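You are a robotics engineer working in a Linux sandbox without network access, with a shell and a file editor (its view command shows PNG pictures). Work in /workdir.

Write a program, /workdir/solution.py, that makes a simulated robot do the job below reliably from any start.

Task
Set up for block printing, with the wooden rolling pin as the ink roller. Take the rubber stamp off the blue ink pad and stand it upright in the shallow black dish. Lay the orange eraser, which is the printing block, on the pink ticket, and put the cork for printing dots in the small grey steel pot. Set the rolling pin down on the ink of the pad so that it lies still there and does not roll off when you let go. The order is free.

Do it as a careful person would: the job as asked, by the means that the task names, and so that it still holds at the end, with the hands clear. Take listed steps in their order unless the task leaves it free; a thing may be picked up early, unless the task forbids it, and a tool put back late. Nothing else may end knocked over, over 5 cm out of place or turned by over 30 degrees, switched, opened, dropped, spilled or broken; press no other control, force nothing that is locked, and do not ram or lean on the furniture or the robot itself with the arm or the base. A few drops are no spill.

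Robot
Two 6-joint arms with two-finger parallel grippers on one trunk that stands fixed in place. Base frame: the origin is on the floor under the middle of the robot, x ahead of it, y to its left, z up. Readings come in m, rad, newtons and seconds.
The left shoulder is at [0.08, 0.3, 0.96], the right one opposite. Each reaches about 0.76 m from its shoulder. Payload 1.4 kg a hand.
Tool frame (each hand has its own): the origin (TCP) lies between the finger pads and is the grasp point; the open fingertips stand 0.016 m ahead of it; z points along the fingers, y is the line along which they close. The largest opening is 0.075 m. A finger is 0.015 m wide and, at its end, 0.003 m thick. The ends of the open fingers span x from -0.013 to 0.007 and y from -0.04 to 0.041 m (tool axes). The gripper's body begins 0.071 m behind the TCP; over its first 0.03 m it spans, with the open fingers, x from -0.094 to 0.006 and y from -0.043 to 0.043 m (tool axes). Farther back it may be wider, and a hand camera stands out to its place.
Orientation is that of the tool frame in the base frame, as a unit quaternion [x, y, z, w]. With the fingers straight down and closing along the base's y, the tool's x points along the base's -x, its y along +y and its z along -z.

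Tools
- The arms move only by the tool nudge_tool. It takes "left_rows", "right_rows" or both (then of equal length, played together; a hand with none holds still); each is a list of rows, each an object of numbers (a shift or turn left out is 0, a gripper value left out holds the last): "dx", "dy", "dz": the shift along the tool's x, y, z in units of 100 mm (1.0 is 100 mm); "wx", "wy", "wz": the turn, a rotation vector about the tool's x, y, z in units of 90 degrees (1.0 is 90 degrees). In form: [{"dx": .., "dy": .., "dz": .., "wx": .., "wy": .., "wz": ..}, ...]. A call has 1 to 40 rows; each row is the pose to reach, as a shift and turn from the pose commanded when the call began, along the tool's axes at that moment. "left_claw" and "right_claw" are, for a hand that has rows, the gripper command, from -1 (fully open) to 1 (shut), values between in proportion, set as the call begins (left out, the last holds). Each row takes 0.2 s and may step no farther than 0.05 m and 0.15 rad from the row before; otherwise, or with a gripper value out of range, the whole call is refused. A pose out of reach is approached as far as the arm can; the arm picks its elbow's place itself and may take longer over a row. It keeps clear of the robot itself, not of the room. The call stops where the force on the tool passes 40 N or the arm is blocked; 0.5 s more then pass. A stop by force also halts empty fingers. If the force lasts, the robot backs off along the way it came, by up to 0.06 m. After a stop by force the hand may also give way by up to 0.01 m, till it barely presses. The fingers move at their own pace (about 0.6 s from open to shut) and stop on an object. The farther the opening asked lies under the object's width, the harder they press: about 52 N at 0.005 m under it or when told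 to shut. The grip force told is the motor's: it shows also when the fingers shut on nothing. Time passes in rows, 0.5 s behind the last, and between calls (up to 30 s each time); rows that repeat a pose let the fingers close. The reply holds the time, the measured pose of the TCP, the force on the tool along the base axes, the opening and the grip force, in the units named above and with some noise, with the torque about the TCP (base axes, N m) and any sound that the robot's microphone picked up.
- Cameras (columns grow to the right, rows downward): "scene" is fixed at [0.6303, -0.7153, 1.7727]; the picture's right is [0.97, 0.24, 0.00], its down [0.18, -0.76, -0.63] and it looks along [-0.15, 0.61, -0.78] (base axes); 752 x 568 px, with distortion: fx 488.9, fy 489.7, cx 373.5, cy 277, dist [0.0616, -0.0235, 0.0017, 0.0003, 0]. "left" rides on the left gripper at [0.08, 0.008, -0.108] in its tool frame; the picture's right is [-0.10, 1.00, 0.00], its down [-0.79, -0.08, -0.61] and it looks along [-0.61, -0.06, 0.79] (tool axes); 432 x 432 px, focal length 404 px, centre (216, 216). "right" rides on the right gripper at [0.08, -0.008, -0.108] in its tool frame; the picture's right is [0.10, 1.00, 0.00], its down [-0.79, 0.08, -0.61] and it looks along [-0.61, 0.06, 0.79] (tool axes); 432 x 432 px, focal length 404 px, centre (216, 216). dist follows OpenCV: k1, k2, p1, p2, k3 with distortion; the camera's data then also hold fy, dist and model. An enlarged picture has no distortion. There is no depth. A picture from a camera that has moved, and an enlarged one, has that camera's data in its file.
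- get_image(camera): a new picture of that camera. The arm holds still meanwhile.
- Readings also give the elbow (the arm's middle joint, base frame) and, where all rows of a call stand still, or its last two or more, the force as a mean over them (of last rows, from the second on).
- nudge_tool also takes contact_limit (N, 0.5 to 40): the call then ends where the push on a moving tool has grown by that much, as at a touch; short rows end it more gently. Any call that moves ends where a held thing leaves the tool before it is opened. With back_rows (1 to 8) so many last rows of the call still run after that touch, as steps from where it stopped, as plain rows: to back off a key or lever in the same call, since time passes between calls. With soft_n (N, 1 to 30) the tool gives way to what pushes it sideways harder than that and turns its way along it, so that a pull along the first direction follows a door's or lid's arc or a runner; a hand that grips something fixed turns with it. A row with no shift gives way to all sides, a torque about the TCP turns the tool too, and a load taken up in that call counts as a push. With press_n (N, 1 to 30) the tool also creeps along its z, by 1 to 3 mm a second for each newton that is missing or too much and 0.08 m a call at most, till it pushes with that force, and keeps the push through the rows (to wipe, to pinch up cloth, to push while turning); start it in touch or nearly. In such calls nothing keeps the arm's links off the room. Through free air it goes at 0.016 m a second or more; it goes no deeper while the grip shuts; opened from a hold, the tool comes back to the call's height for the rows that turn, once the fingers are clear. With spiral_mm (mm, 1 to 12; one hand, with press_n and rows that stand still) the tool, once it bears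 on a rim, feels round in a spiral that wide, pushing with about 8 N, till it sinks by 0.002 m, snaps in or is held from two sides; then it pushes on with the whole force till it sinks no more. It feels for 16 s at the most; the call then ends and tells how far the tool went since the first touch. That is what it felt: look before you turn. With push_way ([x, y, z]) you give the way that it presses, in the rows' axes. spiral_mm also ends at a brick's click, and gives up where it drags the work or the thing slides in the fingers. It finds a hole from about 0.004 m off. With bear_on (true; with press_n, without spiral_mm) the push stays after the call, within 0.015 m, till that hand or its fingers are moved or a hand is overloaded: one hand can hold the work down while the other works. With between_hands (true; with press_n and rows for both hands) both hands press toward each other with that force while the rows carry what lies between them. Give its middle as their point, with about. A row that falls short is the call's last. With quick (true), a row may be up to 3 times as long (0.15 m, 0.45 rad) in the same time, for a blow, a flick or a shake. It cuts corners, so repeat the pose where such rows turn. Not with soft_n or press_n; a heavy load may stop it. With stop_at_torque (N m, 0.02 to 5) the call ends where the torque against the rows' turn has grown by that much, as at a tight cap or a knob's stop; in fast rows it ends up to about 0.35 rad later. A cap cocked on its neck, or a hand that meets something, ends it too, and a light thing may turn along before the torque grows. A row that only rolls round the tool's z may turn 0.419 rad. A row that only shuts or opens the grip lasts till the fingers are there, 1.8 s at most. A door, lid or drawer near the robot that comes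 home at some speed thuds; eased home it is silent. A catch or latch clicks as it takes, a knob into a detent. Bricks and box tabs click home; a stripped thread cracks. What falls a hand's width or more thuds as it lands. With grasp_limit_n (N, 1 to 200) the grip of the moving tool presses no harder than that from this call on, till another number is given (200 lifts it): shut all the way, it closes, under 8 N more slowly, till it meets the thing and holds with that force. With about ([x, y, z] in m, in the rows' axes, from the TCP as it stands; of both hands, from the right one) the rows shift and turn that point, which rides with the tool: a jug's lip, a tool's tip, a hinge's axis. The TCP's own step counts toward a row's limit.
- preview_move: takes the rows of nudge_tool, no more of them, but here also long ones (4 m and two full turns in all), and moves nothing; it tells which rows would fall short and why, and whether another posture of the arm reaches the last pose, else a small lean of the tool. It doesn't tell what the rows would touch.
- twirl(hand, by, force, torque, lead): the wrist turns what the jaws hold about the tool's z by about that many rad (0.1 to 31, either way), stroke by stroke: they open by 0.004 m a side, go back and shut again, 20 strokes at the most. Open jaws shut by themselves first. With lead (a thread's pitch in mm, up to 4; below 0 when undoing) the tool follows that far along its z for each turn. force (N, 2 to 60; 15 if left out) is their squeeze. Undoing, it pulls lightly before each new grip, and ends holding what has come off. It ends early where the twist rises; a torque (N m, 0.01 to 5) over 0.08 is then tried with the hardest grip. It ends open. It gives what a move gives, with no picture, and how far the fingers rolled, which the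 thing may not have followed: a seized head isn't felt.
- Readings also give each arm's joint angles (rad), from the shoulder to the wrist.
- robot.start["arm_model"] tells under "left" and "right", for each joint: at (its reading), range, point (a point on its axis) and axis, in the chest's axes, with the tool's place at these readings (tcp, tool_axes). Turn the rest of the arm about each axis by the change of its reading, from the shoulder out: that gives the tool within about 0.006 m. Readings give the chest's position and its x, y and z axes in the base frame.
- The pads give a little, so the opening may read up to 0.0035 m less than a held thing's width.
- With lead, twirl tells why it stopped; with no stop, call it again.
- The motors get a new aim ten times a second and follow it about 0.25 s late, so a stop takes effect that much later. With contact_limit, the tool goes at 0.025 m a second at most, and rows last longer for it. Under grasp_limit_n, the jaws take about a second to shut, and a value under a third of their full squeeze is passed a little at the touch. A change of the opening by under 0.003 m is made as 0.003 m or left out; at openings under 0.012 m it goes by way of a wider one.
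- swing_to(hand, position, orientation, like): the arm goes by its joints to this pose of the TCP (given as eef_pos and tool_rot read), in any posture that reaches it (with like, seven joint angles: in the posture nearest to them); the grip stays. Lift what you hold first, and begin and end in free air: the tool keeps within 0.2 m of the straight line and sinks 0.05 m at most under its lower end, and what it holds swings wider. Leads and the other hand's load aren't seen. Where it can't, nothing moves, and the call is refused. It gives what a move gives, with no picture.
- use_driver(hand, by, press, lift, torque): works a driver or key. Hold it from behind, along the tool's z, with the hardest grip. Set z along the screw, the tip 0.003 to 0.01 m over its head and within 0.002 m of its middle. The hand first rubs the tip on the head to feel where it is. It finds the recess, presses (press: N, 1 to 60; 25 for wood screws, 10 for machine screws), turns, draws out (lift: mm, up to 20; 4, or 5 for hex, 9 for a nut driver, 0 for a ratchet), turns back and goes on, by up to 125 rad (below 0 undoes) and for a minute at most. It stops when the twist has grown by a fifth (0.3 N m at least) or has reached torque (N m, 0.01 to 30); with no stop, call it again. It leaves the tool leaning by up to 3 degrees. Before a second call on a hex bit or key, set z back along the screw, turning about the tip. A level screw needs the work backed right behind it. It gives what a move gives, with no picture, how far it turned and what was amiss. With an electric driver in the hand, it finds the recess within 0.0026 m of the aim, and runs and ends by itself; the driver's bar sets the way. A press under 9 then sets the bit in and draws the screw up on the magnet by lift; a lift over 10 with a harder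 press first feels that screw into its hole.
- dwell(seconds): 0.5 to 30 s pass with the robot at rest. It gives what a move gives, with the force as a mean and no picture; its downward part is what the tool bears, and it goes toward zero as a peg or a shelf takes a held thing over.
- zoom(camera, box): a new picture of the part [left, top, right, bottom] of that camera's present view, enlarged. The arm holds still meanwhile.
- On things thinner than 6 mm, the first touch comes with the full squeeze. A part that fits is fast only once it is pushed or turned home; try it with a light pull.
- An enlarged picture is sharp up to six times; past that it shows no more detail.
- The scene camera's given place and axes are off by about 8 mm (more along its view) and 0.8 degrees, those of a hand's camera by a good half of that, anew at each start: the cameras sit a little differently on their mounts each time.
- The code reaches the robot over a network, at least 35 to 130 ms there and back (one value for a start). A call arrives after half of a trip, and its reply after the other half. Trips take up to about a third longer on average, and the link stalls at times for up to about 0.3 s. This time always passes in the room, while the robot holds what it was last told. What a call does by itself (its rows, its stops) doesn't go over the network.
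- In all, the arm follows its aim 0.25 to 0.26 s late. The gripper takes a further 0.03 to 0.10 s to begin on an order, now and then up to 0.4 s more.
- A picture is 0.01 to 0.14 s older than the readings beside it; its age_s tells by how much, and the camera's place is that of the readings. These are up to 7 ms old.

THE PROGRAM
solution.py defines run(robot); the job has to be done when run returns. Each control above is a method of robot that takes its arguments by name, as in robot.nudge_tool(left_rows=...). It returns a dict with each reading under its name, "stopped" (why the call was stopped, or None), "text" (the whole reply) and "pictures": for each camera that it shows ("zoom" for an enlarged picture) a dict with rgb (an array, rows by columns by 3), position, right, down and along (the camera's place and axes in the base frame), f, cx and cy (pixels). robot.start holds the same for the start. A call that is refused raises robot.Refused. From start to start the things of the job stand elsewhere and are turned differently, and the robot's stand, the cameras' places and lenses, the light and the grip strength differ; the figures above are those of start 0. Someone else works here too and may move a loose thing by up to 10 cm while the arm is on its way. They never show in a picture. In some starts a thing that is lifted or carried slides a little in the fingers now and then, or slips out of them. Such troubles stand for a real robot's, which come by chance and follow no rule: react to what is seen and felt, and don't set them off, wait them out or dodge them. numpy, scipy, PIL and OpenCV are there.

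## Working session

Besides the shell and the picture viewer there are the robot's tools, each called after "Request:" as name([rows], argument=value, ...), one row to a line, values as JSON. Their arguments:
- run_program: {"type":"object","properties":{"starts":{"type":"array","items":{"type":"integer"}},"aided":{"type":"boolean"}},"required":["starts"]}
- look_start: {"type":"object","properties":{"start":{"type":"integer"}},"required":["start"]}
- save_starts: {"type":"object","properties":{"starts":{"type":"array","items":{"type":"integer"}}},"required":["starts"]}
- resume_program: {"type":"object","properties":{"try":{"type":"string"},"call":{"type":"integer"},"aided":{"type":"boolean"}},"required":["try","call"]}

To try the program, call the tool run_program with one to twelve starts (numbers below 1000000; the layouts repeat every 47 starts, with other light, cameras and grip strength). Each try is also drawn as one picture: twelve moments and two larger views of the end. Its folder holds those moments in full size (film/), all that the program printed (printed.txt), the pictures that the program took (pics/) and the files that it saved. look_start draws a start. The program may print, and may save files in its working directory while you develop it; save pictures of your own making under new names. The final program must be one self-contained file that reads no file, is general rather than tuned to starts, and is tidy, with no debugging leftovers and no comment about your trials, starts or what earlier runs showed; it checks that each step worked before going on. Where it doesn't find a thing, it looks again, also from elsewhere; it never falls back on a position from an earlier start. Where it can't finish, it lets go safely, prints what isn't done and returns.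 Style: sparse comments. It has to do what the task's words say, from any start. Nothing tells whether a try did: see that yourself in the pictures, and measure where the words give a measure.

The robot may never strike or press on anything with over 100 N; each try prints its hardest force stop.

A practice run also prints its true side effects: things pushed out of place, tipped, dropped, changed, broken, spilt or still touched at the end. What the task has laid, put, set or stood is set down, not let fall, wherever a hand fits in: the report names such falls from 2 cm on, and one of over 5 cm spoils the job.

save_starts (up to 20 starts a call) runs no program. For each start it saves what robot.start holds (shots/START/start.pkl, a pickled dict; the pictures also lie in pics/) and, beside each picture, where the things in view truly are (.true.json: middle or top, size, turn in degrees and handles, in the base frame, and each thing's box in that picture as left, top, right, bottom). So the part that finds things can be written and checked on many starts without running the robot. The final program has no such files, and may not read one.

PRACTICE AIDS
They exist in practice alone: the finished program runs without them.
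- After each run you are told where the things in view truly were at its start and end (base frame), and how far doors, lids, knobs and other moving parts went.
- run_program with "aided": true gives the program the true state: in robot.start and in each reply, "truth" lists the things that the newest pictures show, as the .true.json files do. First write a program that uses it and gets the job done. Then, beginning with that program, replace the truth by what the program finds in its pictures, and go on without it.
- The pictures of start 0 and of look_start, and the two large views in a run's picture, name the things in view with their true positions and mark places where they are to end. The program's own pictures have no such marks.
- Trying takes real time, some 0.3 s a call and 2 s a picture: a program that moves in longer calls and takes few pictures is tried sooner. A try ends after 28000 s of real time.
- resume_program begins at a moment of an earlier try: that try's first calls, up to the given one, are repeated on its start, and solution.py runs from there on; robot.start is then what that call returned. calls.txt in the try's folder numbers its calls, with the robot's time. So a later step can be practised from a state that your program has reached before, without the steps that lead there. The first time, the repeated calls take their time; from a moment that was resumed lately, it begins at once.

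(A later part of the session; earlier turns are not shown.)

```bash
cd /workdir; cat src/a_geom.py src/b_shapes.py src/c_vision.py
```

```text
"""Sets up for block printing: stamp into the dish, cork into the pot, eraser onto the
ticket, rolling pin onto the ink pad.

The scene camera gives a map of the counter. Matching the wood grain in the hand
cameras' pictures to that map calibrates both arms and all cameras. The things are
found by fitting their outlines, and each grip and release is planned for reach and
clearance and checked by sight.
"""
from collections import namedtuple
from contextlib import suppress
from itertools import product
from operator import attrgetter

import cv2
import numpy as np
from scipy.optimize import least_squares
from scipy.spatial.transform import Rotation

COUNTER = 0.91
SIDES = ("left", "right")
EX, EY, UP = np.eye(3)
DOWN = np.diag([-1.0, 1.0, -1.0])
OPEN = 0.075
DEG = np.pi / 180
SHOULDER = np.eye(6)[1]


class Trouble(Exception):
    """A step did not work out; the things have to be looked at afresh."""


class Blocked(Trouble):
    """The hand or its load has met something."""


class Misjudged(Trouble):
    """Seen from close by, a thing lies a little off the place that was planned for."""


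def turn(vector):
    return Rotation.from_rotvec(vector).as_matrix()


def about(axis, angle):
    return turn(np.multiply.outer(np.asarray(angle, float), axis))


def rotvec(matrix):
    return Rotation.from_matrix(matrix).as_rotvec()


def length(v):
    return np.linalg.norm(v, axis=-1)


def unit(v):
    return v / (length(v)[..., None] + 1e-12)


def wrap(angle):
    return (angle + np.pi) % (2 * np.pi) - np.pi


def grid(*axes):
    return np.stack(np.meshgrid(*axes, indexing="ij"), -1).reshape(-1, len(axes))


def span(limit, step):
    n = int(round(limit / step))
    return step * np.arange(-n, n + 1)


class Pose:
    """A rigid placement, or an array of them."""

    def __init__(self, p=(0, 0, 0), R=np.eye(3)):
        self.p, self.R = np.asarray(p, float), np.asarray(R, float)

    def __mul__(self, other):
        return Pose(self.p + (self.R @ other.p[..., None])[..., 0], self.R @ other.R)

    def __getitem__(self, i):
        return Pose(self.p[i], self.R[i])

    def inverse(self):
        R = np.swapaxes(self.R, -1, -2)
        return Pose(-(R @ self.p[..., None])[..., 0], R)

    def apply(self, points):
        return self.p[..., None, :] + points @ np.swapaxes(self.R, -1, -2)

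    def local(self, points):
        return (points - self.p) @ self.R

    def moved(self, twist):
        return Pose(self.p + twist[:3], turn(twist[3:]) @ self.R)

    def twist_to(self, other):
        return np.concatenate([other.p - self.p, rotvec(other.R @ np.swapaxes(self.R, -1, -2))], -1)

    def shifted(self, by):
        return Pose(self.p + by, self.R)

    @property
    def yaw(self):
        return np.arctan2(self.R[..., 1, 0], self.R[..., 0, 0])


class Prism:
    """A convex (y, z) polygon drawn out along x."""

    def __init__(self, polygon, half, step):
        a = np.array(polygon, float)
        d = np.roll(a, -1, 0) - a
        sides = np.c_[np.zeros(len(a)), unit(d[:, ::-1] * [1, -1])]
        self.normals = np.vstack([sides, EX, -EX])
        self.levels = np.r_[(sides[:, 1:] * a).sum(1), half, half]
        rows = []
        for i, corner in enumerate(a):
            edges = [(np.r_[-half, corner], 2 * half * EX, sides[i - 1])]
            edges += [(np.r_[s * half, corner], np.r_[0, d[i]], s * EX) for s in (-1, 1)]
            for start, run, face in edges:
                n = max(1, int(length(run) / step))
                rows += [(start + run * (k + 0.5) / n, unit(run), sides[i], face) for k in range(n)]
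        self.points, self.tangents, self.first, self.second = map(np.array, zip(*rows))
        self.skin = np.vstack([self.points] + [np.c_[np.full(len(a), x), a] for x in (-half, half)])

    def distance(self, points):
        return (points @ self.normals.T - self.levels).max(-1)

    def outline(self, eye):
        ray = unit(eye[..., None, :] - self.points)
        a, b = (ray * self.first).sum(-1), (ray * self.second).sum(-1)
        weight = (np.maximum(a, b) > 0.03) * np.where(np.minimum(a, b) < 0.1, 1.0, 0.4)
        return np.broadcast_to(self.points, ray.shape), np.cross(ray, self.tangents), weight


def box(half_x, y0, y1, z0, z1, step):
    return Prism([(y0, z0), (y1, z0), (y1, z1), (y0, z1)], half_x, step)


class Lathe:
    """A (radius, height) profile in mm, turned about an axis."""

    CELL, MARGIN = 0.0005, 0.06

    def __init__(self, profile, axis, step, flanks, rings):
        profile = np.array(profile) / 1000
        self.axis, self.u, self.v = axis, EY, np.cross(axis, EY)
        self.low = profile[:, 1].min() - self.MARGIN
        cells = (profile - [0, self.low]) / self.CELL
        size = (cells.max(0) + self.MARGIN / self.CELL).astype(int)
        solid = cv2.fillPoly(np.zeros(size[::-1], np.uint8), [np.round(cells).astype(np.int32)], 1)
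        depth = lambda m: cv2.distanceTransform(m, cv2.DIST_L2, cv2.DIST_MASK_PRECISE)
        self.table = (depth(1 - solid) - np.maximum(depth(solid) - 1, 0)) * self.CELL
        rows = []
        for i in flanks:
            run = profile[i + 1] - profile[i]
            n = max(1, int(length(run) / step))
            rows += [np.r_[profile[i] + run * (k + 0.5) / n, unit(run[::-1] * [1, -1])] for k in range(n)]
        self.flank = np.array(rows).T
        rows = []
        for i in rings:
            n = max(8, int(2 * np.pi * profile[i, 0] / min(step, 0.007)))
            rows += [(*profile[i], 2 * np.pi * k / n) for k in range(n)]
        r, h, angle = np.array(rows).reshape(-1, 3).T
        self.ring, self.tangents = self.place(r, h, angle), self.place(1.0, 0.0, angle + np.pi / 2)
        r, h = np.vstack([profile, self.flank[:2].T]).T
        self.skin = self.place(r, h, np.arange(12)[:, None] * 30 * DEG).reshape(-1, 3)

    def place(self, r, h, angle):
        parts = r * np.cos(angle), r * np.sin(angle), h + 0 * angle
        return np.stack(parts, -1) @ np.array([self.u, self.v, self.axis])

    def distance(self, points):
        r, h = np.hypot(points @ self.u, points @ self.v), points @ self.axis - self.low
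        rows, columns = self.table.shape
        return self.table[np.clip(h / self.CELL + 0.5, 0, rows - 1).astype(int),
                          np.minimum(r / self.CELL + 0.5, columns - 1).astype(int)]

    def outline(self, eye):
        r, h, nr, nh = self.flank
        a, b, c = ((eye @ e)[..., None] for e in (self.u, self.v, self.axis))
        cosine = (nr * r + nh * (h - c)) / (nr * np.hypot(a, b) + 1e-9)
        angles = [np.arctan2(b, a) + s * np.arccos(np.clip(cosine, -1, 1)) for s in (-1, 1)]
        ray = unit(eye[..., None, :] - self.ring)
        points = [self.place(r, h, t) for t in angles] + [np.broadcast_to(self.ring, ray.shape)]
        normals = [self.place(nr, nh, t) for t in angles] + [np.cross(ray, self.tangents)]
        weights = [1.0 * (abs(cosine) < 1)] * 2 + [np.ones(ray.shape[:-1])]
        return np.concatenate(points, -2), np.concatenate(normals, -2), np.concatenate(weights, -1)


class Wire:
    """A line of edges, through corners in mm, with no body."""

    def __init__(self, corners, step):
        corners = np.array(corners) / 1000
        rows = []
        for start, run in zip(corners, np.diff(corners, axis=0)):
            n = max(1, int(length(run) / step))
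            rows += [(start + run * (k + 0.5) / n, unit(run)) for k in range(n)]
        self.skin, self.tangents = map(np.array, zip(*rows))

    def distance(self, points):
        return np.ones(points.shape[:-1])

    def outline(self, eye):
        return self.skin, np.cross(unit(eye - self.skin), self.tangents), np.ones(len(self.skin))


class Thing:
    """A known shape with its colours, its ways of resting or lying upset and, once found, its pose."""

    def __init__(self, name, parts, paint, period, rests=(np.eye(3),), upsets=()):
        self.name, self.parts, self.period = name, parts, period
        self.paint = [(colour, weight, np.array(points) / 1000) for colour, weight, points in paint]
        self.skin = np.vstack([part.skin for part in parts])
        self.radius = length(self.skin).max()
        self.rests, self.upsets = ([Pose(-UP * (self.skin @ R[2]).min(), R) for R in turns] for turns in (rests, upsets))
        self.tan = any(colour in ("tan", "brown") for colour, _, _ in paint)
        self.pose, self.score, self.last_seen = None, 0.0, np.array([0.7, 0, COUNTER])
        self.handled = False

    def is_upset(self, pose=None):
        return any(abs((pose or self.pose).R[2] @ upset.R[2]) > 0.8 for upset in self.upsets)

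    def distance(self, points, pose=None):
        local = (pose or self.pose).local(points)
        return np.minimum.reduce([part.distance(local) for part in self.parts])

    def apart(self, pose):
        """How far the thing's surface lies from where it would be in another pose."""
        return max(self.distance(pose.apply(self.skin)).max(), length(pose.p - self.pose.p))

    def shift_from(self, pose):
        """The smallest slide on the counter that takes the thing from a pose to where it lies."""
        angle = wrap(2 * (self.pose.yaw - pose.yaw)) / 2 if self.period and abs(pose.R[2, 0]) < 0.99 else 0
        return Pose(self.pose.p, about(UP, angle)) * Pose(-pose.p)

    def outline(self, pose, eye):
        """Points on the edges seen from the eye, the edges' normals, and weights."""
        local = (pose.inverse() * Pose(eye)).p
        points, normals, weights = zip(*(part.outline(local) for part in self.parts))
        normals = np.concatenate(normals, -2) @ np.swapaxes(pose.R, -1, -2)
        return pose.apply(np.concatenate(points, -2)), normals, np.concatenate(weights, -1)


def circle(radius, z, count=8):
    angle = 2 * np.pi * np.arange(count) / count
    return np.c_[radius * np.cos(angle), radius * np.sin(angle), np.full(count, z)]


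def make_things():
    knob = [(0, 16), (8.8, 16), (7.5, 28), (8.5, 39), (11.5, 47), (14.3, 55), (15.5, 62), (14.6, 67.6),
            (11.8, 72.3), (7, 75.9), (0, 77)]
    half_pin = [(0, 210), (8, 210), (12.8, 194), (12.8, 158), (9.5, 134), (9.5, 130), (24.5, 130), (27.5, 127)]
    pin = [(r, -h) for r, h in half_pin] + half_pin[::-1]
    dish = [(0, 0), (54, 0), (72, 27), (75, 28), (75, 31.5), (71, 32), (52, 7), (0, 7)]
    pot = [(0, 0), (35, 0), (39.5, 4), (40, 60), (42.8, 63), (40, 66), (37.5, 64.5), (36, 60), (36, 3), (0, 3)]
    hexagon = circle(0.011, 0, 6)[:, :2]
    things = [
        Thing("ticket", [box(0.0635, -0.038, 0.038, 0, 0.0012, 0.01)],
              [("pink", 1, grid([-57, 0, 57], [-32, 0, 32], [1]))], np.pi),
        Thing("pad", [box(0.055, -0.036, 0.036, 0, 0.0155, 0.01), box(0.055, 0.037, 0.108, 0, 0.006, 0.01)],
              [("blue", 0.6, grid([-42, -20, 20, 42], [-23, 23], [14])),
               ("dark", 0.4, grid([-45, 0, 45], [55, 98], [3]))], 2 * np.pi),
        Thing("dish", [Lathe(dish, UP, 0.012, [1], [4])],
              [("dark", 1, np.vstack([circle(68, 30, 12), circle(35, 25)])),
               ("dark", -0.5, circle(100, 15, 12))], 0),
        Thing("pot", [Lathe(pot, UP, 0.007, [2], [4, 6])],
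              [("grey", 0.6, circle(40, 66, 12)), ("shade", 0.5, circle(22, 65)),
               ("grey", -0.4, circle(54, 65)), ("dark", -0.2, circle(40, 66, 12))], 0),
        Thing("pin", [Lathe(pin, EX, 0.012, [1, 2, 3, 7, 11, 12, 13], [1, 7, 8, 14])],
              [("tan", 1.2, np.vstack([grid(span(110, 44), [-15, 15], [0]), grid([-190, -160, 160, 190], [0], [0])])),
               ("wood", 0.45, grid([-190, -110, -55, 0, 55, 110, 190], [0], [0])),
               ("tan", -0.9, np.vstack([grid(span(110, 44), [-50, 50], [0]), grid([-170, 170], [-30, 30], [0])]))], np.pi),
        Thing("stamp", [box(0.03, -0.015, 0.015, 0.003, 0.016, 0.006), box(0.0285, -0.0135, 0.0135, 0, 0.003, 0.012),
                        Lathe(knob, UP, 0.003, range(1, 10), [])],
              [("brown", 1, np.vstack([circle(8, 62, 6), grid([0], [0], [30, 42, 52]), grid([-21, 21], [0], [16])])),
               ("brown", -0.5, np.vstack([circle(28, 62, 6), circle(48, 10, 6)]))], np.pi,
              upsets=[turn(s * DEG * tip) for tip in (90 * EX, 68 * EX, 109 * EY) for s in (-1, 1)]),
        Thing("eraser", [box(0.031, -0.011, 0.011, -0.006, 0.006, 0.004)],
              [("orange", 0.7, grid([-25, -12, 2], [-6, 6], [6])),
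               ("grey", 0.3, grid([16, 25], [-6, 6], [6]))], 2 * np.pi, upsets=[about(EX, 90 * DEG)]),
        Thing("cork", [Prism(hexagon, 0.02, 0.004)],
              [("tan", 1, grid([-15, 0, 15], [-5, 5], [0])),
               ("tan", -0.6, np.vstack([grid([-12, 12], [-24, 24], [0]), grid([-33, 33], [0], [0])]))], np.pi,
              rests=[np.eye(3), about(EX, 30 * DEG)], upsets=[about(EY, 90 * DEG)]),
    ]
    return {thing.name: thing for thing in things}


FINGER_EDGE = np.array([(-33, 38.7, -13), (-14, 37.65, 8), (-6, 37.5, 16), (5.7, 37.25, 16), (6.3, 39.9, 15.7),
                        (10.4, 42.3, -16), (12.2, 46.25, -30)])
FINGER_PLATE = np.array([(6.5, 16, 2.5), (-6, 16, 2.5), (-21, 0, 3.5), (-47, -28, 9), (-100, -57, 18),
                         (17, -60, 18), (12.2, -30, 9), (10.4, -16, 5)]) / 1000  # x, z, thickness


def finger_corners(gap, side):
    x, z, thick = FINGER_PLATE.T
    return np.vstack([np.c_[x, side * (gap / 2 + share * thick), z] for share in (0, 1)])


def hand_balls():
    """Balls that fill the shut hand: centres, radii, and how each moves as the fingers open."""
    finger = [(5.3, 14.8, 1.2), (-5, 14.8, 1.2), (6, 7, 1.6), (-12, 8, 1.6), (7, -1, 1.8), (-19, 0, 1.8),
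              (7.5, -9, 2.2), (-26, -7, 2.2), (8, -16, 2.5), (-33, -15, 3), (8, -24, 3.6), (-39, -22, 3.6),
              (8, -32, 4.6), (-45, -30, 4.6), (-12, -14, 2.5), (-18, -30, 4.6), (8, -44, 6.5), (-62, -42, 6.5),
              (-28, -45, 6.5), (8, -58, 9), (-88, -58, 9), (-40, -60, 9)]
    balls = [(x, side * r, z, r, side * 500) for x, z, r in finger for side in (-1, 1)]
    balls += [(x, y, -86, 17, 0) for x in (-79, -44, -9) for y in (-34, 0, 34)]
    balls += [(-44, 0, z, 36, 0) for z in (-120, -155, -190)]
    balls += [(x, 0, -120, r, 0) for x, r in ((10, 10), (35, 10), (60, 10), (89, 21))]
    balls = np.array(balls) / 1000
    return balls[:, :3], balls[:, 3], balls[:, 4:] * EY


BALLS, RADII, SPREAD = hand_balls()
IN_FINGER = SPREAD[:, 1] != 0


def hand_points(tools, gap):
    return tools.apply(BALLS + SPREAD * np.asarray(gap)[..., None, None])


Sighting = namedtuple("Sighting", "score seen pose")
UNSEEN = Sighting(0.0, 0.0, None)


def blur(image, sigma):
    return cv2.GaussianBlur(image, (0, 0), sigma)


def ramp(value, start, end):
    return np.clip((value - start) / (end - start), 0, 1)


def sample(image, uv, how=cv2.INTER_LINEAR):
    flat = uv.reshape(-1, 2).astype(np.float32)
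    padded = np.resize(flat, (len(flat) // 1024 + 1, 1024, 2))
    values = cv2.remap(image, padded, None, how).reshape(-1, *image.shape[2:])
    return values[:len(flat)].reshape(uv.shape[:-1] + image.shape[2:])


def contrast(change):
    return np.sqrt(change ** 2 @ np.float32([1, 2.5, 2.5]))


class View:
    """A picture with its camera's pose, and a mask of the pixels that show the room."""

    def __init__(self, rgb, pose, focal, centre):
        self.rgb, self.pose, self.focal, self.centre = rgb, pose, focal, np.array(centre)
        self.mask = np.pad(np.ones(np.subtract(rgb.shape[:2], 6), np.uint8), 3)
        r, g, b = np.moveaxis(np.log(blur(rgb.astype(np.float32), 0.6) + 6), -1, 0)
        self.tones = np.dstack([(r + g + b) / 3, r - g, g - b])
        self.maps = {}

    @classmethod
    def of(cls, picture):
        axes = np.array([picture[key] for key in ("right", "down", "along")]).T
        pose = Pose(picture["position"], Rotation.from_matrix(axes).as_matrix())
        return cls(picture["rgb"], pose, picture["f"], (picture["cx"] - 0.5, picture["cy"] - 0.5))

    def project(self, points, pose=None):
        d = (pose or self.pose).local(points)
        return np.clip(self.centre + self.focal * d[..., :2] / np.maximum(d[..., 2:], 1e-3), -2e4, 2e4)

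    def rays(self, uv):
        return np.concatenate([(uv - self.centre) / self.focal, np.ones_like(uv[..., :1])], -1)

    def shows(self, uv):
        return sample(self.mask, uv, cv2.INTER_NEAREST) > 0

    def hide(self, points, margin, mask=None):
        """Masks what lies within a margin (m) of the points' hull."""
        points = points[self.pose.local(points)[:, 2] > 0.02]
        if len(points):
            mask = self.mask if mask is None else mask
            hull = cv2.convexHull(self.project(points).astype(np.int32))
            cv2.fillConvexPoly(mask, hull, 0)
            cv2.polylines(mask, [hull], True, 0, int(2 * margin * self.focal / length(points - self.pose.p).mean()) + 1)

    def coarseness(self):
        """The length of each pixel on the counter."""
        rays = self.rays(np.dstack(np.indices(self.mask.shape)[::-1]))
        dip = np.maximum(-unit(rays) @ self.pose.R[2], 1e-3)
        return (self.pose.p[2] - COUNTER) / self.focal / dip ** 2

    def grain_at(self, point):
        """The length of the pixel that shows this point of the counter."""
        return length(self.pose.p - point) ** 2 / self.focal / max(self.pose.p[2] - point[2], 1e-3)

    def across(self, normals):
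        return unit((normals @ self.pose.R)[..., :2])

    def wood_tone(self):
        a, b = self.tones[::4, ::4, 1], self.tones[::4, ::4, 2]
        wood = (self.mask[::4, ::4] > 0) & (a > 0.05) & (a < 0.5) & (b > 0.15) & (b < 0.7)
        return np.median(self.tones[::4, ::4][wood], 0) if wood.any() else np.float32([4.7, 0.2, 0.32])

    def colour(self, name):
        """How well each pixel has the colour, judged against the counter's wood."""
        if name not in self.maps:
            light, a, b = np.moveaxis(blur(self.tones, 1.5) - self.wood_tone(), -1, 0)
            grey = ramp(a + b, -0.2, -0.33) * ramp(a + b, -1.0, -0.8) * ramp(a, 0.02, -0.05)
            wood = ramp(abs(a), 0.25, 0.15) * ramp(b, -0.2, -0.12) * ramp(b, 0.6, 0.45)
            self.maps.update(
                grey=grey, wood=wood, shade=ramp(light, -0.2, -0.6), dark=grey * ramp(light, 0, -0.35),
                tan=wood * ramp(b - np.maximum(1.2 * a, -0.03), 0, 0.16),
                brown=ramp(a, 0.01, 0.07) * ramp(a, 0.32, 0.22) * ramp(b, 0.05, 0.13),
                pink=ramp(a, 0.02, 0.1) * ramp(b, -0.2, -0.35) * ramp(a, 0.7, 0.55),
                blue=ramp(a + b, -0.85, -1.1), orange=ramp(a, 0.18, 0.3) * ramp(b, 0.25, 0.45))
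        return self.maps[name]

    def compare(self, earlier):
        """Adds the colour "new": what has changed since an earlier picture from the same place."""
        change = blur(self.tones - earlier.tones, 1.5)
        change = ramp(contrast(change - np.median(change[self.mask > 0], 0)), 0.06, 0.14)
        self.maps["new"] = cv2.dilate(np.maximum(change, 1 - earlier.mask), np.ones((3, 3)))

    def ridges(self):
        """Edge strength in eight directions, spread by a few pixels."""
        if "ridges" not in self.maps:
            dv, du = np.gradient(blur(self.tones, 1.0), axis=(0, 1))
            whole = np.hypot(contrast(du), contrast(dv))
            layers = []
            for angle in np.arange(8, dtype=np.float32) * np.pi / 8:
                part = contrast(du * np.cos(angle) + dv * np.sin(angle))
                strength = part ** 2 / (part ** 2 + 0.03 ** 2) * (part / (whole + 1e-6)) ** 6
                layers.append(cv2.dilate(blur(strength, 1.0), np.ones((5, 5))))
            self.maps["ridges"] = np.dstack(layers)
        return self.maps["ridges"]


def on_counter(pose, rays):
    d = rays @ pose.R.T
    return pose.p + d * (COUNTER - pose.p[2]) / np.minimum(d[..., 2:], -1e-3)


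MAP_CELL, MAP_CORNER, MAP_SIZE = 0.001, np.array([0.26, -0.72, COUNTER]), (1440, 720)


def flatten(view, image):
    """An image of the view laid onto the counter's plane: rows go along x, columns along y."""
    lens = np.c_[view.focal * np.eye(3, 2), np.r_[view.centre, 1]]
    plane = np.c_[EY * MAP_CELL, EX * MAP_CELL, MAP_CORNER - view.pose.p]
    return cv2.warpPerspective(image, lens @ view.pose.R.T @ plane, MAP_SIZE,
                               flags=cv2.INTER_LINEAR | cv2.WARP_INVERSE_MAP)


def mosaic(tiles):
    """Joins scene pictures into the one that their camera would take straight down."""
    total, weights = 0, 1e-6
    for tile in tiles:
        inside = np.minimum(cv2.distanceTransform(tile.mask, cv2.DIST_L2, 3), 40)
        weight = flatten(tile, np.float32(inside * (MAP_CELL / tile.coarseness()) ** 2))
        total, weights = total + flatten(tile, tile.rgb) * weight[..., None], weights + weight
    eye = tiles[0].pose.p
    pose = Pose(eye, np.array([EY, EX, -UP]).T)
    view = View((total / weights[..., None]).astype(np.uint8), pose, (eye[2] - COUNTER) / MAP_CELL,
                (eye - MAP_CORNER)[1::-1] / MAP_CELL)
    view.mask = cv2.erode((weights > 1e-3).astype(np.uint8), np.ones((5, 5)))
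    return view


def hidden(points, eye, solids, way=1, margin=-0.0007):
    """Which points lie behind (way -1: before) or in any of the (thing, pose) pairs."""
    sight = eye - points
    steps = way * np.r_[0.002:0.03:0.002, 0.03:0.2:0.005]
    path = points[:, None] + unit(sight)[:, None] * np.minimum(steps, length(sight)[:, None])[..., None]
    behind = np.zeros(len(points), bool)
    for thing, pose in solids:
        if length(path[::4, ::4] - pose.p).min() < thing.radius + 0.04:
            behind |= thing.distance(path, pose).min(1) < margin
    return behind


def covered(thing, points, eye, others):
    """Which of the thing's points are hidden, or could be mistaken for a thing of like colour behind."""
    alike = [(other, pose) for other, pose in others if other.tan and thing.tan and other.radius > thing.radius]
    return hidden(points, eye, others) | hidden(points, eye, alike, -1, 0.003)


def edge_profiles(view, uv, normal, pixel, reach, spread):
    """Edge quality (0 to 1) along each normal, in steps of `pixel` pixels."""
    along = normal[:, ::-1] * [1, -1]
    offsets = np.arange(-reach - 1, reach + 2)[:, None, None] * normal[:, None, None]
    offsets = offsets + np.linspace(-2, 2, 5)[:, None] * along[:, None, None]
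    tones = sample(view.tones, uv[:, None, None] + pixel * offsets).mean(2)
    strength = contrast(tones[:, 2:] - tones[:, :-2]).astype(np.float32)
    peak = cv2.dilate(strength, np.ones((1, 5))) + 1e-6
    quality = peak ** 2 / (peak ** 2 + 0.075 ** 2) * (strength / peak) ** 2
    return cv2.dilate(quality, np.ones((1, 2 * spread + 1)))


def fit(thing, pose, views, freedoms, others=(), rounds=3):
    """Moves the pose within the freedoms (twists) to where the outline meets the pictures' edges.

    Returns the pose, the mean edge quality and how much of an outline was in sight in all views.
    """
    freedoms = np.array(freedoms, float)
    lever = thing.radius * 0.8
    sizes = length(freedoms[:, :3]) + lever * length(freedoms[:, 3:])
    limit = 12000 ** (1 / len(sizes)) / 2
    score = seen = 0.0
    for left in range(rounds, 0, -1):
        cell = max(sizes.max() / limit, 0.0003)
        counts = np.maximum(np.round(sizes / cell), 1)
        trials = grid(*(span(1, 1 / n) for n in counts)).astype(np.float32)
        total, weight, seen = np.zeros(len(trials)), 0.0, 0.0
        for view in views:
            points, normals, weights = thing.outline(pose, view.pose.p)
            keep = (weights > 0) & (points[:, 2] > COUNTER - 0.01) & ~hidden(points, view.pose.p, [(thing, pose)])
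            whole = weights[keep].sum()
            keep &= view.shows(view.project(points)) & ~covered(thing, points, view.pose.p, others)
            if keep.sum() < 4:
                continue
            points, normal, weights = points[keep], view.across(normals[keep]), weights[keep]
            uv = view.project(points)
            scale = view.focal / length(pose.p - view.pose.p)
            pixel = max(1.0, scale * min(max(cell, 0.0004), 0.001))
            moves = [view.project(points + 0.01 * (f[:3] + np.cross(f[3:], points - pose.p))) - uv for f in freedoms]
            shifts = trials @ np.float32((np.array(moves) * normal).sum(-1) * 100 / pixel)
            reach = int(abs(shifts).max()) + 2
            quality = edge_profiles(view, uv, normal, pixel, reach, int(0.6 * cell * scale / pixel))
            rows = np.broadcast_to(np.arange(len(uv), dtype=np.float32), shifts.shape)
            total += cv2.remap(quality, shifts + reach, np.ascontiguousarray(rows), cv2.INTER_LINEAR) @ weights
            weight, seen = weight + weights.sum(), seen + weights.sum() / whole
        if weight == 0:
            return pose, 0.0, 0.0
        best = np.argmax(total / weight - 0.01 * (trials ** 2).sum(1))
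        pose, score = pose.moved(trials[best] @ freedoms), total[best] / weight
        shrink = np.minimum(2.0 / counts, 0.7)
        freedoms, sizes = freedoms * shrink[:, None], sizes * shrink
    return pose, score, seen


def sliding(thing, shift):
    twists = [np.r_[EX * shift, 0, 0, 0], np.r_[EY * shift, 0, 0, 0], np.r_[0, 0, 0, UP * shift / thing.radius]]
    return twists if thing.period else twists[:2]


def paint_of(thing, pose, views):
    """The fallen stamp shows other colours than usual, but it shows as new."""
    if thing.name == "stamp" and thing.is_upset(pose) and any("new" in view.maps for view in views):
        return [("new", 0.55, thing.skin[::len(thing.skin) // 24]), ("brown", 0.25, thing.paint[0][2][:9])]
    return thing.paint


def judge(thing, pose, views, freedoms, others):
    """Fits the thing near a pose and scores its edges and colours there."""
    pose, edges, seen = fit(thing, pose, views, freedoms, others)
    paint = 0
    for colour, weight, points in paint_of(thing, pose, views):
        points, values = pose.apply(points), []
        for view in views:
            uv = view.project(points)
            shown = view.shows(uv) & ~covered(thing, points, view.pose.p, others + [(thing, pose)] * (weight < 0))
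            values += list(sample(view.colour(colour), uv)[shown])
        paint += weight * np.mean(values or [0.5])
    return Sighting((paint + 1.5 * edges) / 2.5 - 0.04 * thing.is_upset(pose), seen, pose)


def paint_score(paint, poses, view):
    score = 0
    for colour, weight, points in paint:
        uv = view.project(poses.apply(points))
        shown = view.shows(uv)
        score = score + weight * (sample(view.colour(colour), uv) * shown).sum(-1) / np.maximum(
            shown.sum(-1), 0.5 * len(points))
    return score


def candidates(thing, view, spots, rests, others, count=6):
    """The likeliest poses of the thing at any of the spots, best first."""
    paint = paint_of(thing, rests[0], [view])
    colour, _, points = paint[0]
    middles = spots + UP * rests[0].apply(points)[:, 2].mean()
    uv = view.project(middles)
    size = min(int(length(points).max() * view.focal / np.median(length(spots - view.pose.p))), 200)
    likely = view.shows(uv) & (sample(cv2.blur(view.colour(colour), (size, size)), uv) > 0.1)
    if likely.any() and thing.radius < 0.04:
        likely[likely] = ~covered(thing, middles[likely], view.pose.p, others)
    spots = spots[likely]
    step = min(0.007 / thing.radius, 12 * DEG)
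    found, ridges = [], view.ridges()
    for rest in rests:
        for yaw in np.arange(0, thing.period or step, step) if len(spots) else []:
            turned = Pose(R=about(UP, yaw)) * rest
            poses = Pose(spots + turned.p, np.broadcast_to(turned.R, (len(spots), 3, 3)))
            colours = paint_score(paint, Pose(poses.p, turned.R), view)
            top = np.argsort(-colours)[:150]
            points, normals, weights = thing.outline(poses[top], view.pose.p)
            uv, normal = view.project(points), view.across(normals)
            u, v = np.moveaxis(uv.astype(int), -1, 0)
            layer = np.round(np.arctan2(normal[..., 1], normal[..., 0]) * 8 / np.pi).astype(int) % 8
            edges = ridges[v.clip(0, ridges.shape[0] - 1), u.clip(0, ridges.shape[1] - 1), layer]
            scores = colours[top] + 1.5 * (np.where(view.shows(uv), edges, 0.2) * weights).sum(-1) / weights.sum(-1)
            found += [(scores[i], poses[top[i]]) for i in np.argsort(-scores)[:25]]
    results = []
    for _, pose in sorted(found, key=lambda item: -item[0])[:400]:
        if any(length(pose.p - old.p) < 0.012 and np.trace(pose.R.T @ old.R) > 2.8 for old in results):
            continue
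        skin = pose.apply(thing.skin)
        if all(other.distance(skin, at).min() > -0.005 - 0.003 * thing.handled for other, at in others):
            if covered(thing, skin[::7], view.pose.p, others).mean() < 0.6 or not thing.tan:
                results.append(pose)
        if len(results) == count:
            break
    return results
```

```bash
cd /workdir; cat src/d_kin.py src/e_grain.py src/f_arm.py
```

```text
class Linkage:
    """One arm's kinematics, from the robot's own model."""

    JOINTS = [0, 1, 3, 4, 5, 6]

    def __init__(self, model, chest):
        pick = lambda key: np.array(model[key], float)[self.JOINTS]
        self.at, self.range, self.axes = pick("at"), pick("range"), unit(pick("axis"))
        self.points = pick("point") + chest
        axes = Rotation.from_matrix(np.array(model["tool_axes"]).T).as_matrix()
        self.tool = Pose(np.array(model["tcp"]) + chest, axes)
        base, shoulder, elbow, wrist, swivel, roll = self.points
        centre = roll + self.axes[5] * ((swivel - roll) @ self.axes[5])
        self.centre = self.tool.local(centre)
        self.offset = length((shoulder - base)[:2])
        self.links = length(np.diff([shoulder, elbow, wrist, centre], axis=0))
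        self.zero, self.signs = np.zeros(6), np.ones(6)
        angles = self.solve(self.tool)[0]
        signs = [np.sign(self.solve(self.forward(self.at + 0.05 * e))[0] - angles) @ e
                 for e in np.eye(6)]
        self.signs = np.array(signs)
        self.zero = self.at - self.signs * angles

    def frames(self, q):
        pose, frames = Pose(), []
        for point, axis, angle in zip(self.points, self.axes, np.moveaxis(q - self.at, -1, 0)):
            R = about(axis, angle)
            pose = pose * Pose(point - R @ point, R)
            frames.append(pose)
        return frames

    def forward(self, q):
        return self.frames(q)[-1] * self.tool

    def hinges(self, q):
        frames = self.frames(q)
        points = np.stack([f.p + f.R @ p for f, p in zip(frames, self.points)], -2)
        return points, np.stack([f.R @ a for f, a in zip(frames, self.axes)], -2)

    def jacobian(self, q, point):
        points, axes = self.hinges(q)
        return np.hstack([np.cross(axes, point - points), axes]).T

    def solve(self, pose):
        """Joint angles for tool poses, and by how much each lies within reach (m)."""
        upper, fore, wrist = self.links
        centre = pose.p + pose.R @ self.centre - self.points[0]
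        swing = np.arctan2(centre[..., 1], centre[..., 0])
        R = about(UP, -swing) @ pose.R
        x, z = R[..., 0], R[..., 2]
        pitch = np.arctan2(z[..., 0], -z[..., 2])
        swivel = np.arcsin(np.clip(z[..., 1], -1, 1))
        back = np.stack([-np.cos(pitch), 0 * pitch, -np.sin(pitch)], -1)
        roll = np.arctan2((np.cross(back, x) * z).sum(-1), (back * x).sum(-1))
        out = length(centre[..., :2]) - self.offset - wrist * np.sin(pitch)
        up = centre[..., 2] + self.points[0, 2] - self.points[1, 2] + wrist * np.cos(pitch)
        reach = np.hypot(out, up)
        bend = np.arccos(np.clip((reach ** 2 - upper ** 2 - fore ** 2) / (2 * upper * fore), -1, 1))
        lean = np.arctan2(out, up) - np.arctan2(fore * np.sin(bend), upper + fore * np.cos(bend))
        angles = np.stack([swing, lean, bend, np.pi - pitch - lean - bend, swivel, roll], -1)
        return self.zero + self.signs * angles, upper + fore - reach


def grain(view, things):
    """The wood's fine pattern laid onto the map, and where it shows."""
    coarseness = view.coarseness()
    wood = np.uint8(view.mask * (view.colour("wood") > 0.8) * (coarseness < 0.004))
    for thing in things:
        view.hide(thing.pose.apply(thing.skin), 0.004, wood)
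    light = blur(view.tones[..., 0], np.clip(0.4 * MAP_CELL / np.median(coarseness), 0.3, 1.2))
    weight = cv2.erode(np.float32(flatten(view, 255 * wood) > 250), np.ones((3, 3)))
    mean = lambda image, sigma: blur(image * weight, sigma) / (blur(weight, sigma) + 1e-4)
    light = flatten(view, light)
    fine = mean(light, 1) - mean(light, 4)
    return np.clip(fine / np.sqrt(mean(fine ** 2, 10) + 1e-5), -2.5, 2.5) * weight, weight


def grain_matches(chart, view, things, half, reach, step):
    """Rays of the view, the points of the chart that look the same, and how alike they are."""
    pattern, weight = grain(view, things)
    filled = cv2.blur(weight, (2 * half + 1,) * 2)
    wide, rows = half + reach, []
    for i, j in wide + step * np.argwhere(filled[wide:-wide:step, wide:-wide:step] > 0.7):
        patch = pattern[i - half:i + half + 1, j - half:j + half + 1]
        likeness = cv2.matchTemplate(chart[i - wide:i + wide + 1, j - wide:j + wide + 1], patch, cv2.TM_CCORR)
        a, b = np.unravel_index(likeness.argmax(), likeness.shape)
        if not (0 < a < 2 * reach and 0 < b < 2 * reach):
            continue
        n = likeness[a - 1:a + 2, b - 1:b + 2]
        skew = (n[2, 0] + n[0, 2] - n[0, 0] - n[2, 2]) / 4
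        curve = np.array([[2 * n[1, 1] - n[2, 1] - n[0, 1], skew], [skew, 2 * n[1, 1] - n[1, 2] - n[1, 0]]])
        if np.linalg.det(curve) > 0:
            peak = np.clip(np.linalg.solve(curve, [n[2, 1] - n[0, 1], n[1, 2] - n[1, 0]]) / 2, -1, 1)
            rows.append((i, j, 0, i + a - reach + peak[0], j + b - reach + peak[1], 0, n[1, 1] / patch.size))
    rows = np.array(rows).reshape(-1, 7)
    rays = unit(view.pose.local(MAP_CORNER + MAP_CELL * rows[:, :3]))
    return rays, MAP_CORNER + MAP_CELL * rows[:, 3:6], rows[:, 6]


def misfit(pose, rays, points):
    """Distances on the counter, in units of a match's accuracy across and along the grain."""
    return (on_counter(pose, rays) - points)[:, :2] / [0.0004, 0.0009]


def consensus(pose, rays, points):
    """The turn of the camera that most matches agree on, and which these are."""
    a, b = rays @ pose.R.T, unit(points - pose.p)
    pairs = np.random.default_rng(0).integers(len(a), size=(6000, 2))
    first, second = (a[pairs].prod(1).sum(-1), b[pairs].prod(1).sum(-1))
    pairs = pairs[(abs(np.arccos(first.clip(-1, 1)) - np.arccos(second.clip(-1, 1))) < 0.025) & (first < 0.995)]

    def triad(v):
        u, w = unit(v[:, 0] + v[:, 1]), unit(v[:, 0] - v[:, 1])
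        return np.stack([u, w, np.cross(u, w)], -1)

    turns = np.vstack([triad(b[pairs[:1500]]) @ triad(a[pairs[:1500]]).transpose(0, 2, 1), [np.eye(3)]])
    agree = np.array([length(a @ R.T - b) < 0.018 for R in turns[np.trace(turns, 0, 1, 2) > 2.95]])
    best = agree.sum(1).argmax()
    return Pose(pose.p, turns[np.trace(turns, 0, 1, 2) > 2.95][best] @ pose.R), agree[best]


def register(chart, view, things, rough):
    """Corrects the view's pose by the wood's grain; returns the matches, or None if they are too few."""
    given = view.pose
    doubt = np.repeat([0.03, 0.2] if rough else [0.0015, 0.005], 3)
    stages = [(16, 55, 12, 5), (12, 12, 12, 4), (12, 6, 12, 2)] if rough else [(12, 10, 8, 3)]
    for half, reach, step, scale in stages + [(10, 3, 10 if rough else 7, 1)]:
        rays, points, likeness = grain_matches(chart, view, things, half, reach, step)
        keep = likeness > 0.25
        if reach > 20 and len(rays) > 10:
            view.pose, keep = consensus(view.pose, rays, points)
        if keep.sum() < 8:
            break
        rays, points = rays[keep], points[keep]

        def residuals(x):
            gaps = misfit(given.moved(x), rays, points).ravel() / scale
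            return np.r_[np.sign(gaps) * np.sqrt(np.log1p(gaps ** 2)), 2 * x / doubt]

        view.pose = given.moved(least_squares(residuals, given.twist_to(view.pose), x_scale=0.01, max_nfev=30).x)
        good = length(misfit(view.pose, rays, points)) < 2.5
        if scale == 1 and good.sum() > max(40 if rough else 25, 0.4 * len(likeness)):
            return rays[good], points[good]
    view.pose = given
    return None


def adjust(scene, arms, shots):
    """Fits the arms' errors to their shots (arm, angles, view, matches); returns the scene camera's twist."""
    terms = []
    for arm, q, view, (rays, points) in shots:
        some = np.linspace(0, len(rays) - 1, 60).astype(int)
        rays, points = rays[some], points[some]
        here = misfit(view.pose, rays, points)
        slope = np.array([(misfit(view.pose.moved(1e-5 * e), rays, points) - here).ravel() for e in np.eye(6)]).T / 1e-5
        modes, gains, _ = np.linalg.svd(slope * np.repeat([0.0006, 0.002], 3), full_matrices=False)
        whiten = np.eye(len(modes)) - modes * (1 - 1 / np.hypot(1, gains)) @ modes.T
        terms.append((view.pose, rays, scene.local(points), slope, whiten))
    doubt = np.concatenate([np.repeat([0.02, 0.014], 3)] + [Arm.DOUBT] * len(arms))

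    def residuals(x):
        rows = [x]
        for arm, errors in zip(arms, (x * doubt)[6:].reshape(len(arms), -1)):
            arm.errors = errors
            own = [i for i, shot in enumerate(shots) if shot[0] is arm]
            cameras = arm.camera(np.array([shots[i][1] for i in own]))
            for n, i in enumerate(own):
                pose, rays, scene_rays, slope, whiten = terms[i]
                gaps = misfit(pose, rays, on_counter(scene.moved((x * doubt)[:6]), scene_rays)).ravel()
                rows.append(whiten @ (gaps + slope @ pose.twist_to(cameras[n])))
        return np.concatenate(rows)

    x = least_squares(residuals, np.zeros(len(doubt)), max_nfev=12).x
    residuals(x)
    return x[:6] * doubt[:6]


class Arm:
    """One arm: its readings, their errors, and its moves. Poses here are true ones."""

    # Spread of the errors: joint offsets, joint sag per lever, twist of the base, twist of the camera.
    DOUBT = np.r_[[0.015] * 3, [0.04] * 3, [0.02] * 6, [0.001] * 3, 0.004, 0.02, 0, [0.0045] * 3, [0.008] * 3]
    # How far friction holds each joint behind its command.
    LAG = np.array([0.1, 0.4, 0.12, 0.12, 0.22, 0.2]) * DEG

    def __init__(self, robot, side):
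        self.robot, self.side = robot, side
        self.linkage = Linkage(robot.start["arm_model"][side], np.array(robot.start["chest position"]))
        self.errors, self.tip, self.drift = np.zeros(len(self.DOUBT)), Pose(), Pose()
        self.read(robot.start)
        self.mount = self.reading.inverse() * View.of(robot.start["pictures"][side]).pose
        self.command, self.target, self.astray = self.reading, self.q, True
        self.bias, self.heading = np.zeros(6), np.zeros(6)

    def read(self, reply):
        value = lambda name: reply[f"{self.side}_{name}"]
        self.reading = Pose(value("eef_pos"), Rotation.from_quat(value("tool_rot")).as_matrix())
        self.q, self.gap = self.linkage.solve(self.reading)[0], value("finger_gap")

    def deviation(self, q):
        points, axes = self.linkage.hinges(q)
        hand = self.linkage.forward(q).apply(np.array([(-0.03, 0, -0.1)]))
        levers = (np.cross(UP, hand - points) * axes).sum(-1)
        return self.errors[:6] + self.errors[6:12] * levers

    def base(self):
        foot = Pose(self.linkage.points[0])
        return foot.moved(self.errors[12:18]) * foot.inverse()

    def flange(self, q):
        return self.base() * self.linkage.forward(q + self.deviation(q))

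    def camera(self, q):
        return self.flange(q) * self.mount.moved(self.errors[18:])

    def tool(self, q):
        return self.drift * self.flange(q) * self.tip

    def reach(self, pose):
        """How far within reach tool poses are (m)."""
        q, slack = self.linkage.solve((self.drift * self.base()).inverse() * pose * self.tip.inverse())
        q = q - self.errors[:6]
        room = np.minimum(q - self.linkage.range[:, 0], self.linkage.range[:, 1] - q).min(-1)
        return np.minimum(slack, 0.1 * room)

    def joints(self, pose):
        q = self.linkage.solve((self.drift * self.base()).inverse() * pose * self.tip.inverse())[0]
        return q - self.deviation(q - self.errors[:6])

    def picture(self, picture):
        """The angles at which the hand's picture was taken, and the picture with the hand masked."""
        view = View.of(picture)
        q = self.linkage.solve(view.pose * self.mount.inverse())[0]
        view.pose = self.camera(q)
        view.mask[340:] = 0
        for side in (-1, 1):
            view.hide((self.flange(q) * self.tip).apply(finger_corners(self.gap, side)), 0.001 if self.errors.any() else 0.004)
        return q, view

    def hide_in(self, view):
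        tool, hinges = self.tool(self.q), self.linkage.hinges(self.q)[0]
        for side in (-1, 1):
            view.hide(tool.apply(finger_corners(self.gap, side)), 0.003)
        for first, last, margin in ((0, 9, 0.022), (9, 12, 0.04), (12, 15, 0.012), (15, 16, 0.025)):
            view.hide(tool.apply(BALLS[~IN_FINGER][first:last]), margin)
        for i, margin in enumerate((0.06, 0.06, 0.08, 0.05, 0.05)):
            view.hide(hinges[i:i + 2], margin)

    def find_fingers(self, pictures):
        """Places the open fingers by their outline in the hand's pictures."""
        stand = Pose(2 * UP)
        views = [View.of(picture) for picture in pictures]
        for view in views:
            view.pose = stand * self.mount.moved(self.errors[18:])
        fingers = Thing("fingers", [Wire(FINGER_EDGE * [1, side, 1], 0.003) for side in (-1, 1)], [], 0)
        pose, score, _ = fit(fingers, stand, views, np.diag([0.006] * 3 + [0, 0, 0.03])[[0, 1, 2, 5]], rounds=4)
        self.tip = pose.shifted(-stand.p)
        return score

    def call(self, control, **arguments):
        try:
            reply = control(**arguments)
        except self.robot.Refused as refusal:
            raise Trouble(f"the {self.side} arm could not move: {refusal}")
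        self.read(reply)
        if reply["stopped"]:
            self.command, self.target, self.astray = self.reading, self.q, True
            raise Blocked(f"the {self.side} arm was {reply['stopped']}")

    def swing(self, q):
        """Goes by the joints, after which the commanded pose is known exactly."""
        pose = self.linkage.forward(q)
        self.call(self.robot.swing_to, hand=self.side, position=pose.p.tolist(), like=np.insert(q, 2, 0).tolist(),
                  orientation=Rotation.from_matrix(pose.R).as_quat().tolist())
        self.command, self.target, self.astray = pose, q, False
        self.heading = np.clip((q - self.q) / self.LAG, -1, 1)

    def play(self, poses, **options):
        path = [self.command]
        for pose in poses:
            twist = path[-1].twist_to(pose)
            count = int(max(length(twist[:3]) / 0.045, length(twist[3:]) / 0.14)) + 1
            path += [path[-1].moved(twist * (k + 1) / count) for k in range(count)]
        for first in range(1, len(path), 24):
            part = path[first:first + 24]
            steps = [self.command.inverse() * pose for pose in part]
            rows = [dict(zip(("dx", "dy", "dz", "wx", "wy", "wz"), np.r_[s.p / 0.1, rotvec(s.R) / (90 * DEG)].tolist()))
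                    for s in steps]
            self.call(self.robot.nudge_tool, **{f"{self.side}_rows": rows}, **options)
            self.command = part[-1]

    def follow(self, waypoints, pace):
        """Goes through joint angles at a pace in m a row, leading each joint by its lag, and eases in."""
        path = np.vstack([self.q, waypoints])
        path = np.vstack([np.linspace(a, b, 8, endpoint=False) for a, b in zip(path, path[1:])] + [path[-1]])
        poses = self.linkage.forward(path)
        twists = poses[:-1].twist_to(poses[1:])
        way = np.r_[0, np.cumsum(np.maximum(length(twists[:, :3]), 0.3 * length(twists[:, 3:])) + 1e-9)]
        marks = [way[-1]]
        while (step := min(pace, 0.001 + 0.6 * (way[-1] - marks[0]), 0.002 + 0.5 * marks[0])) < marks[0]:
            marks.insert(0, marks[0] - step)
        rows = np.array([np.interp(marks, way, column) for column in path.T]).T
        aims = []
        for before, q in zip(np.vstack([self.q, rows]), rows):
            self.heading = np.clip(self.heading + (q - before) / (0.1 * DEG), -1, 1)
            aims.append(q + self.bias + self.LAG * self.heading)
        self.target = path[-1]
        self.play(self.linkage.forward(np.array(aims)))

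    def line(self, pose, pace=0.006):
        start = self.tool(self.q)
        twist = start.twist_to(pose)
        count = int(length(twist[:3]) / 0.01) + 1
        self.follow([self.joints(start.moved(twist * (k + 1) / count)) for k in range(count)], pace)

    def settle(self, pose, tolerance, tries=5):
        """Goes straight to the pose, learning what the arm falls short by; returns how near it has been."""
        nearest = np.inf
        for _ in range(tries):
            self.line(pose)
            self.bias = np.clip(self.bias + 0.85 * (self.target - self.q), -2.5 * DEG, 2.5 * DEG)
            if (nearest := min(nearest, length(self.tool(self.q).p - pose.p))) < tolerance:
                break
        return nearest

    def unload(self, bias):
        """Hands a load over to its support by easing back to the bias of the empty hand."""
        aims = np.linspace(self.target + self.bias, self.q + bias, 8) + self.LAG * self.heading
        self.bias = bias
        self.play(self.linkage.forward(aims))

    def wait(self, seconds):
        self.read(self.robot.dwell(seconds=seconds))

    def grip(self, gap, **options):
        options[f"{self.side}_claw"] = float(np.clip(1 - 2 * gap / OPEN, -1, 1))
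        self.play([self.command] * 3, **options)
```

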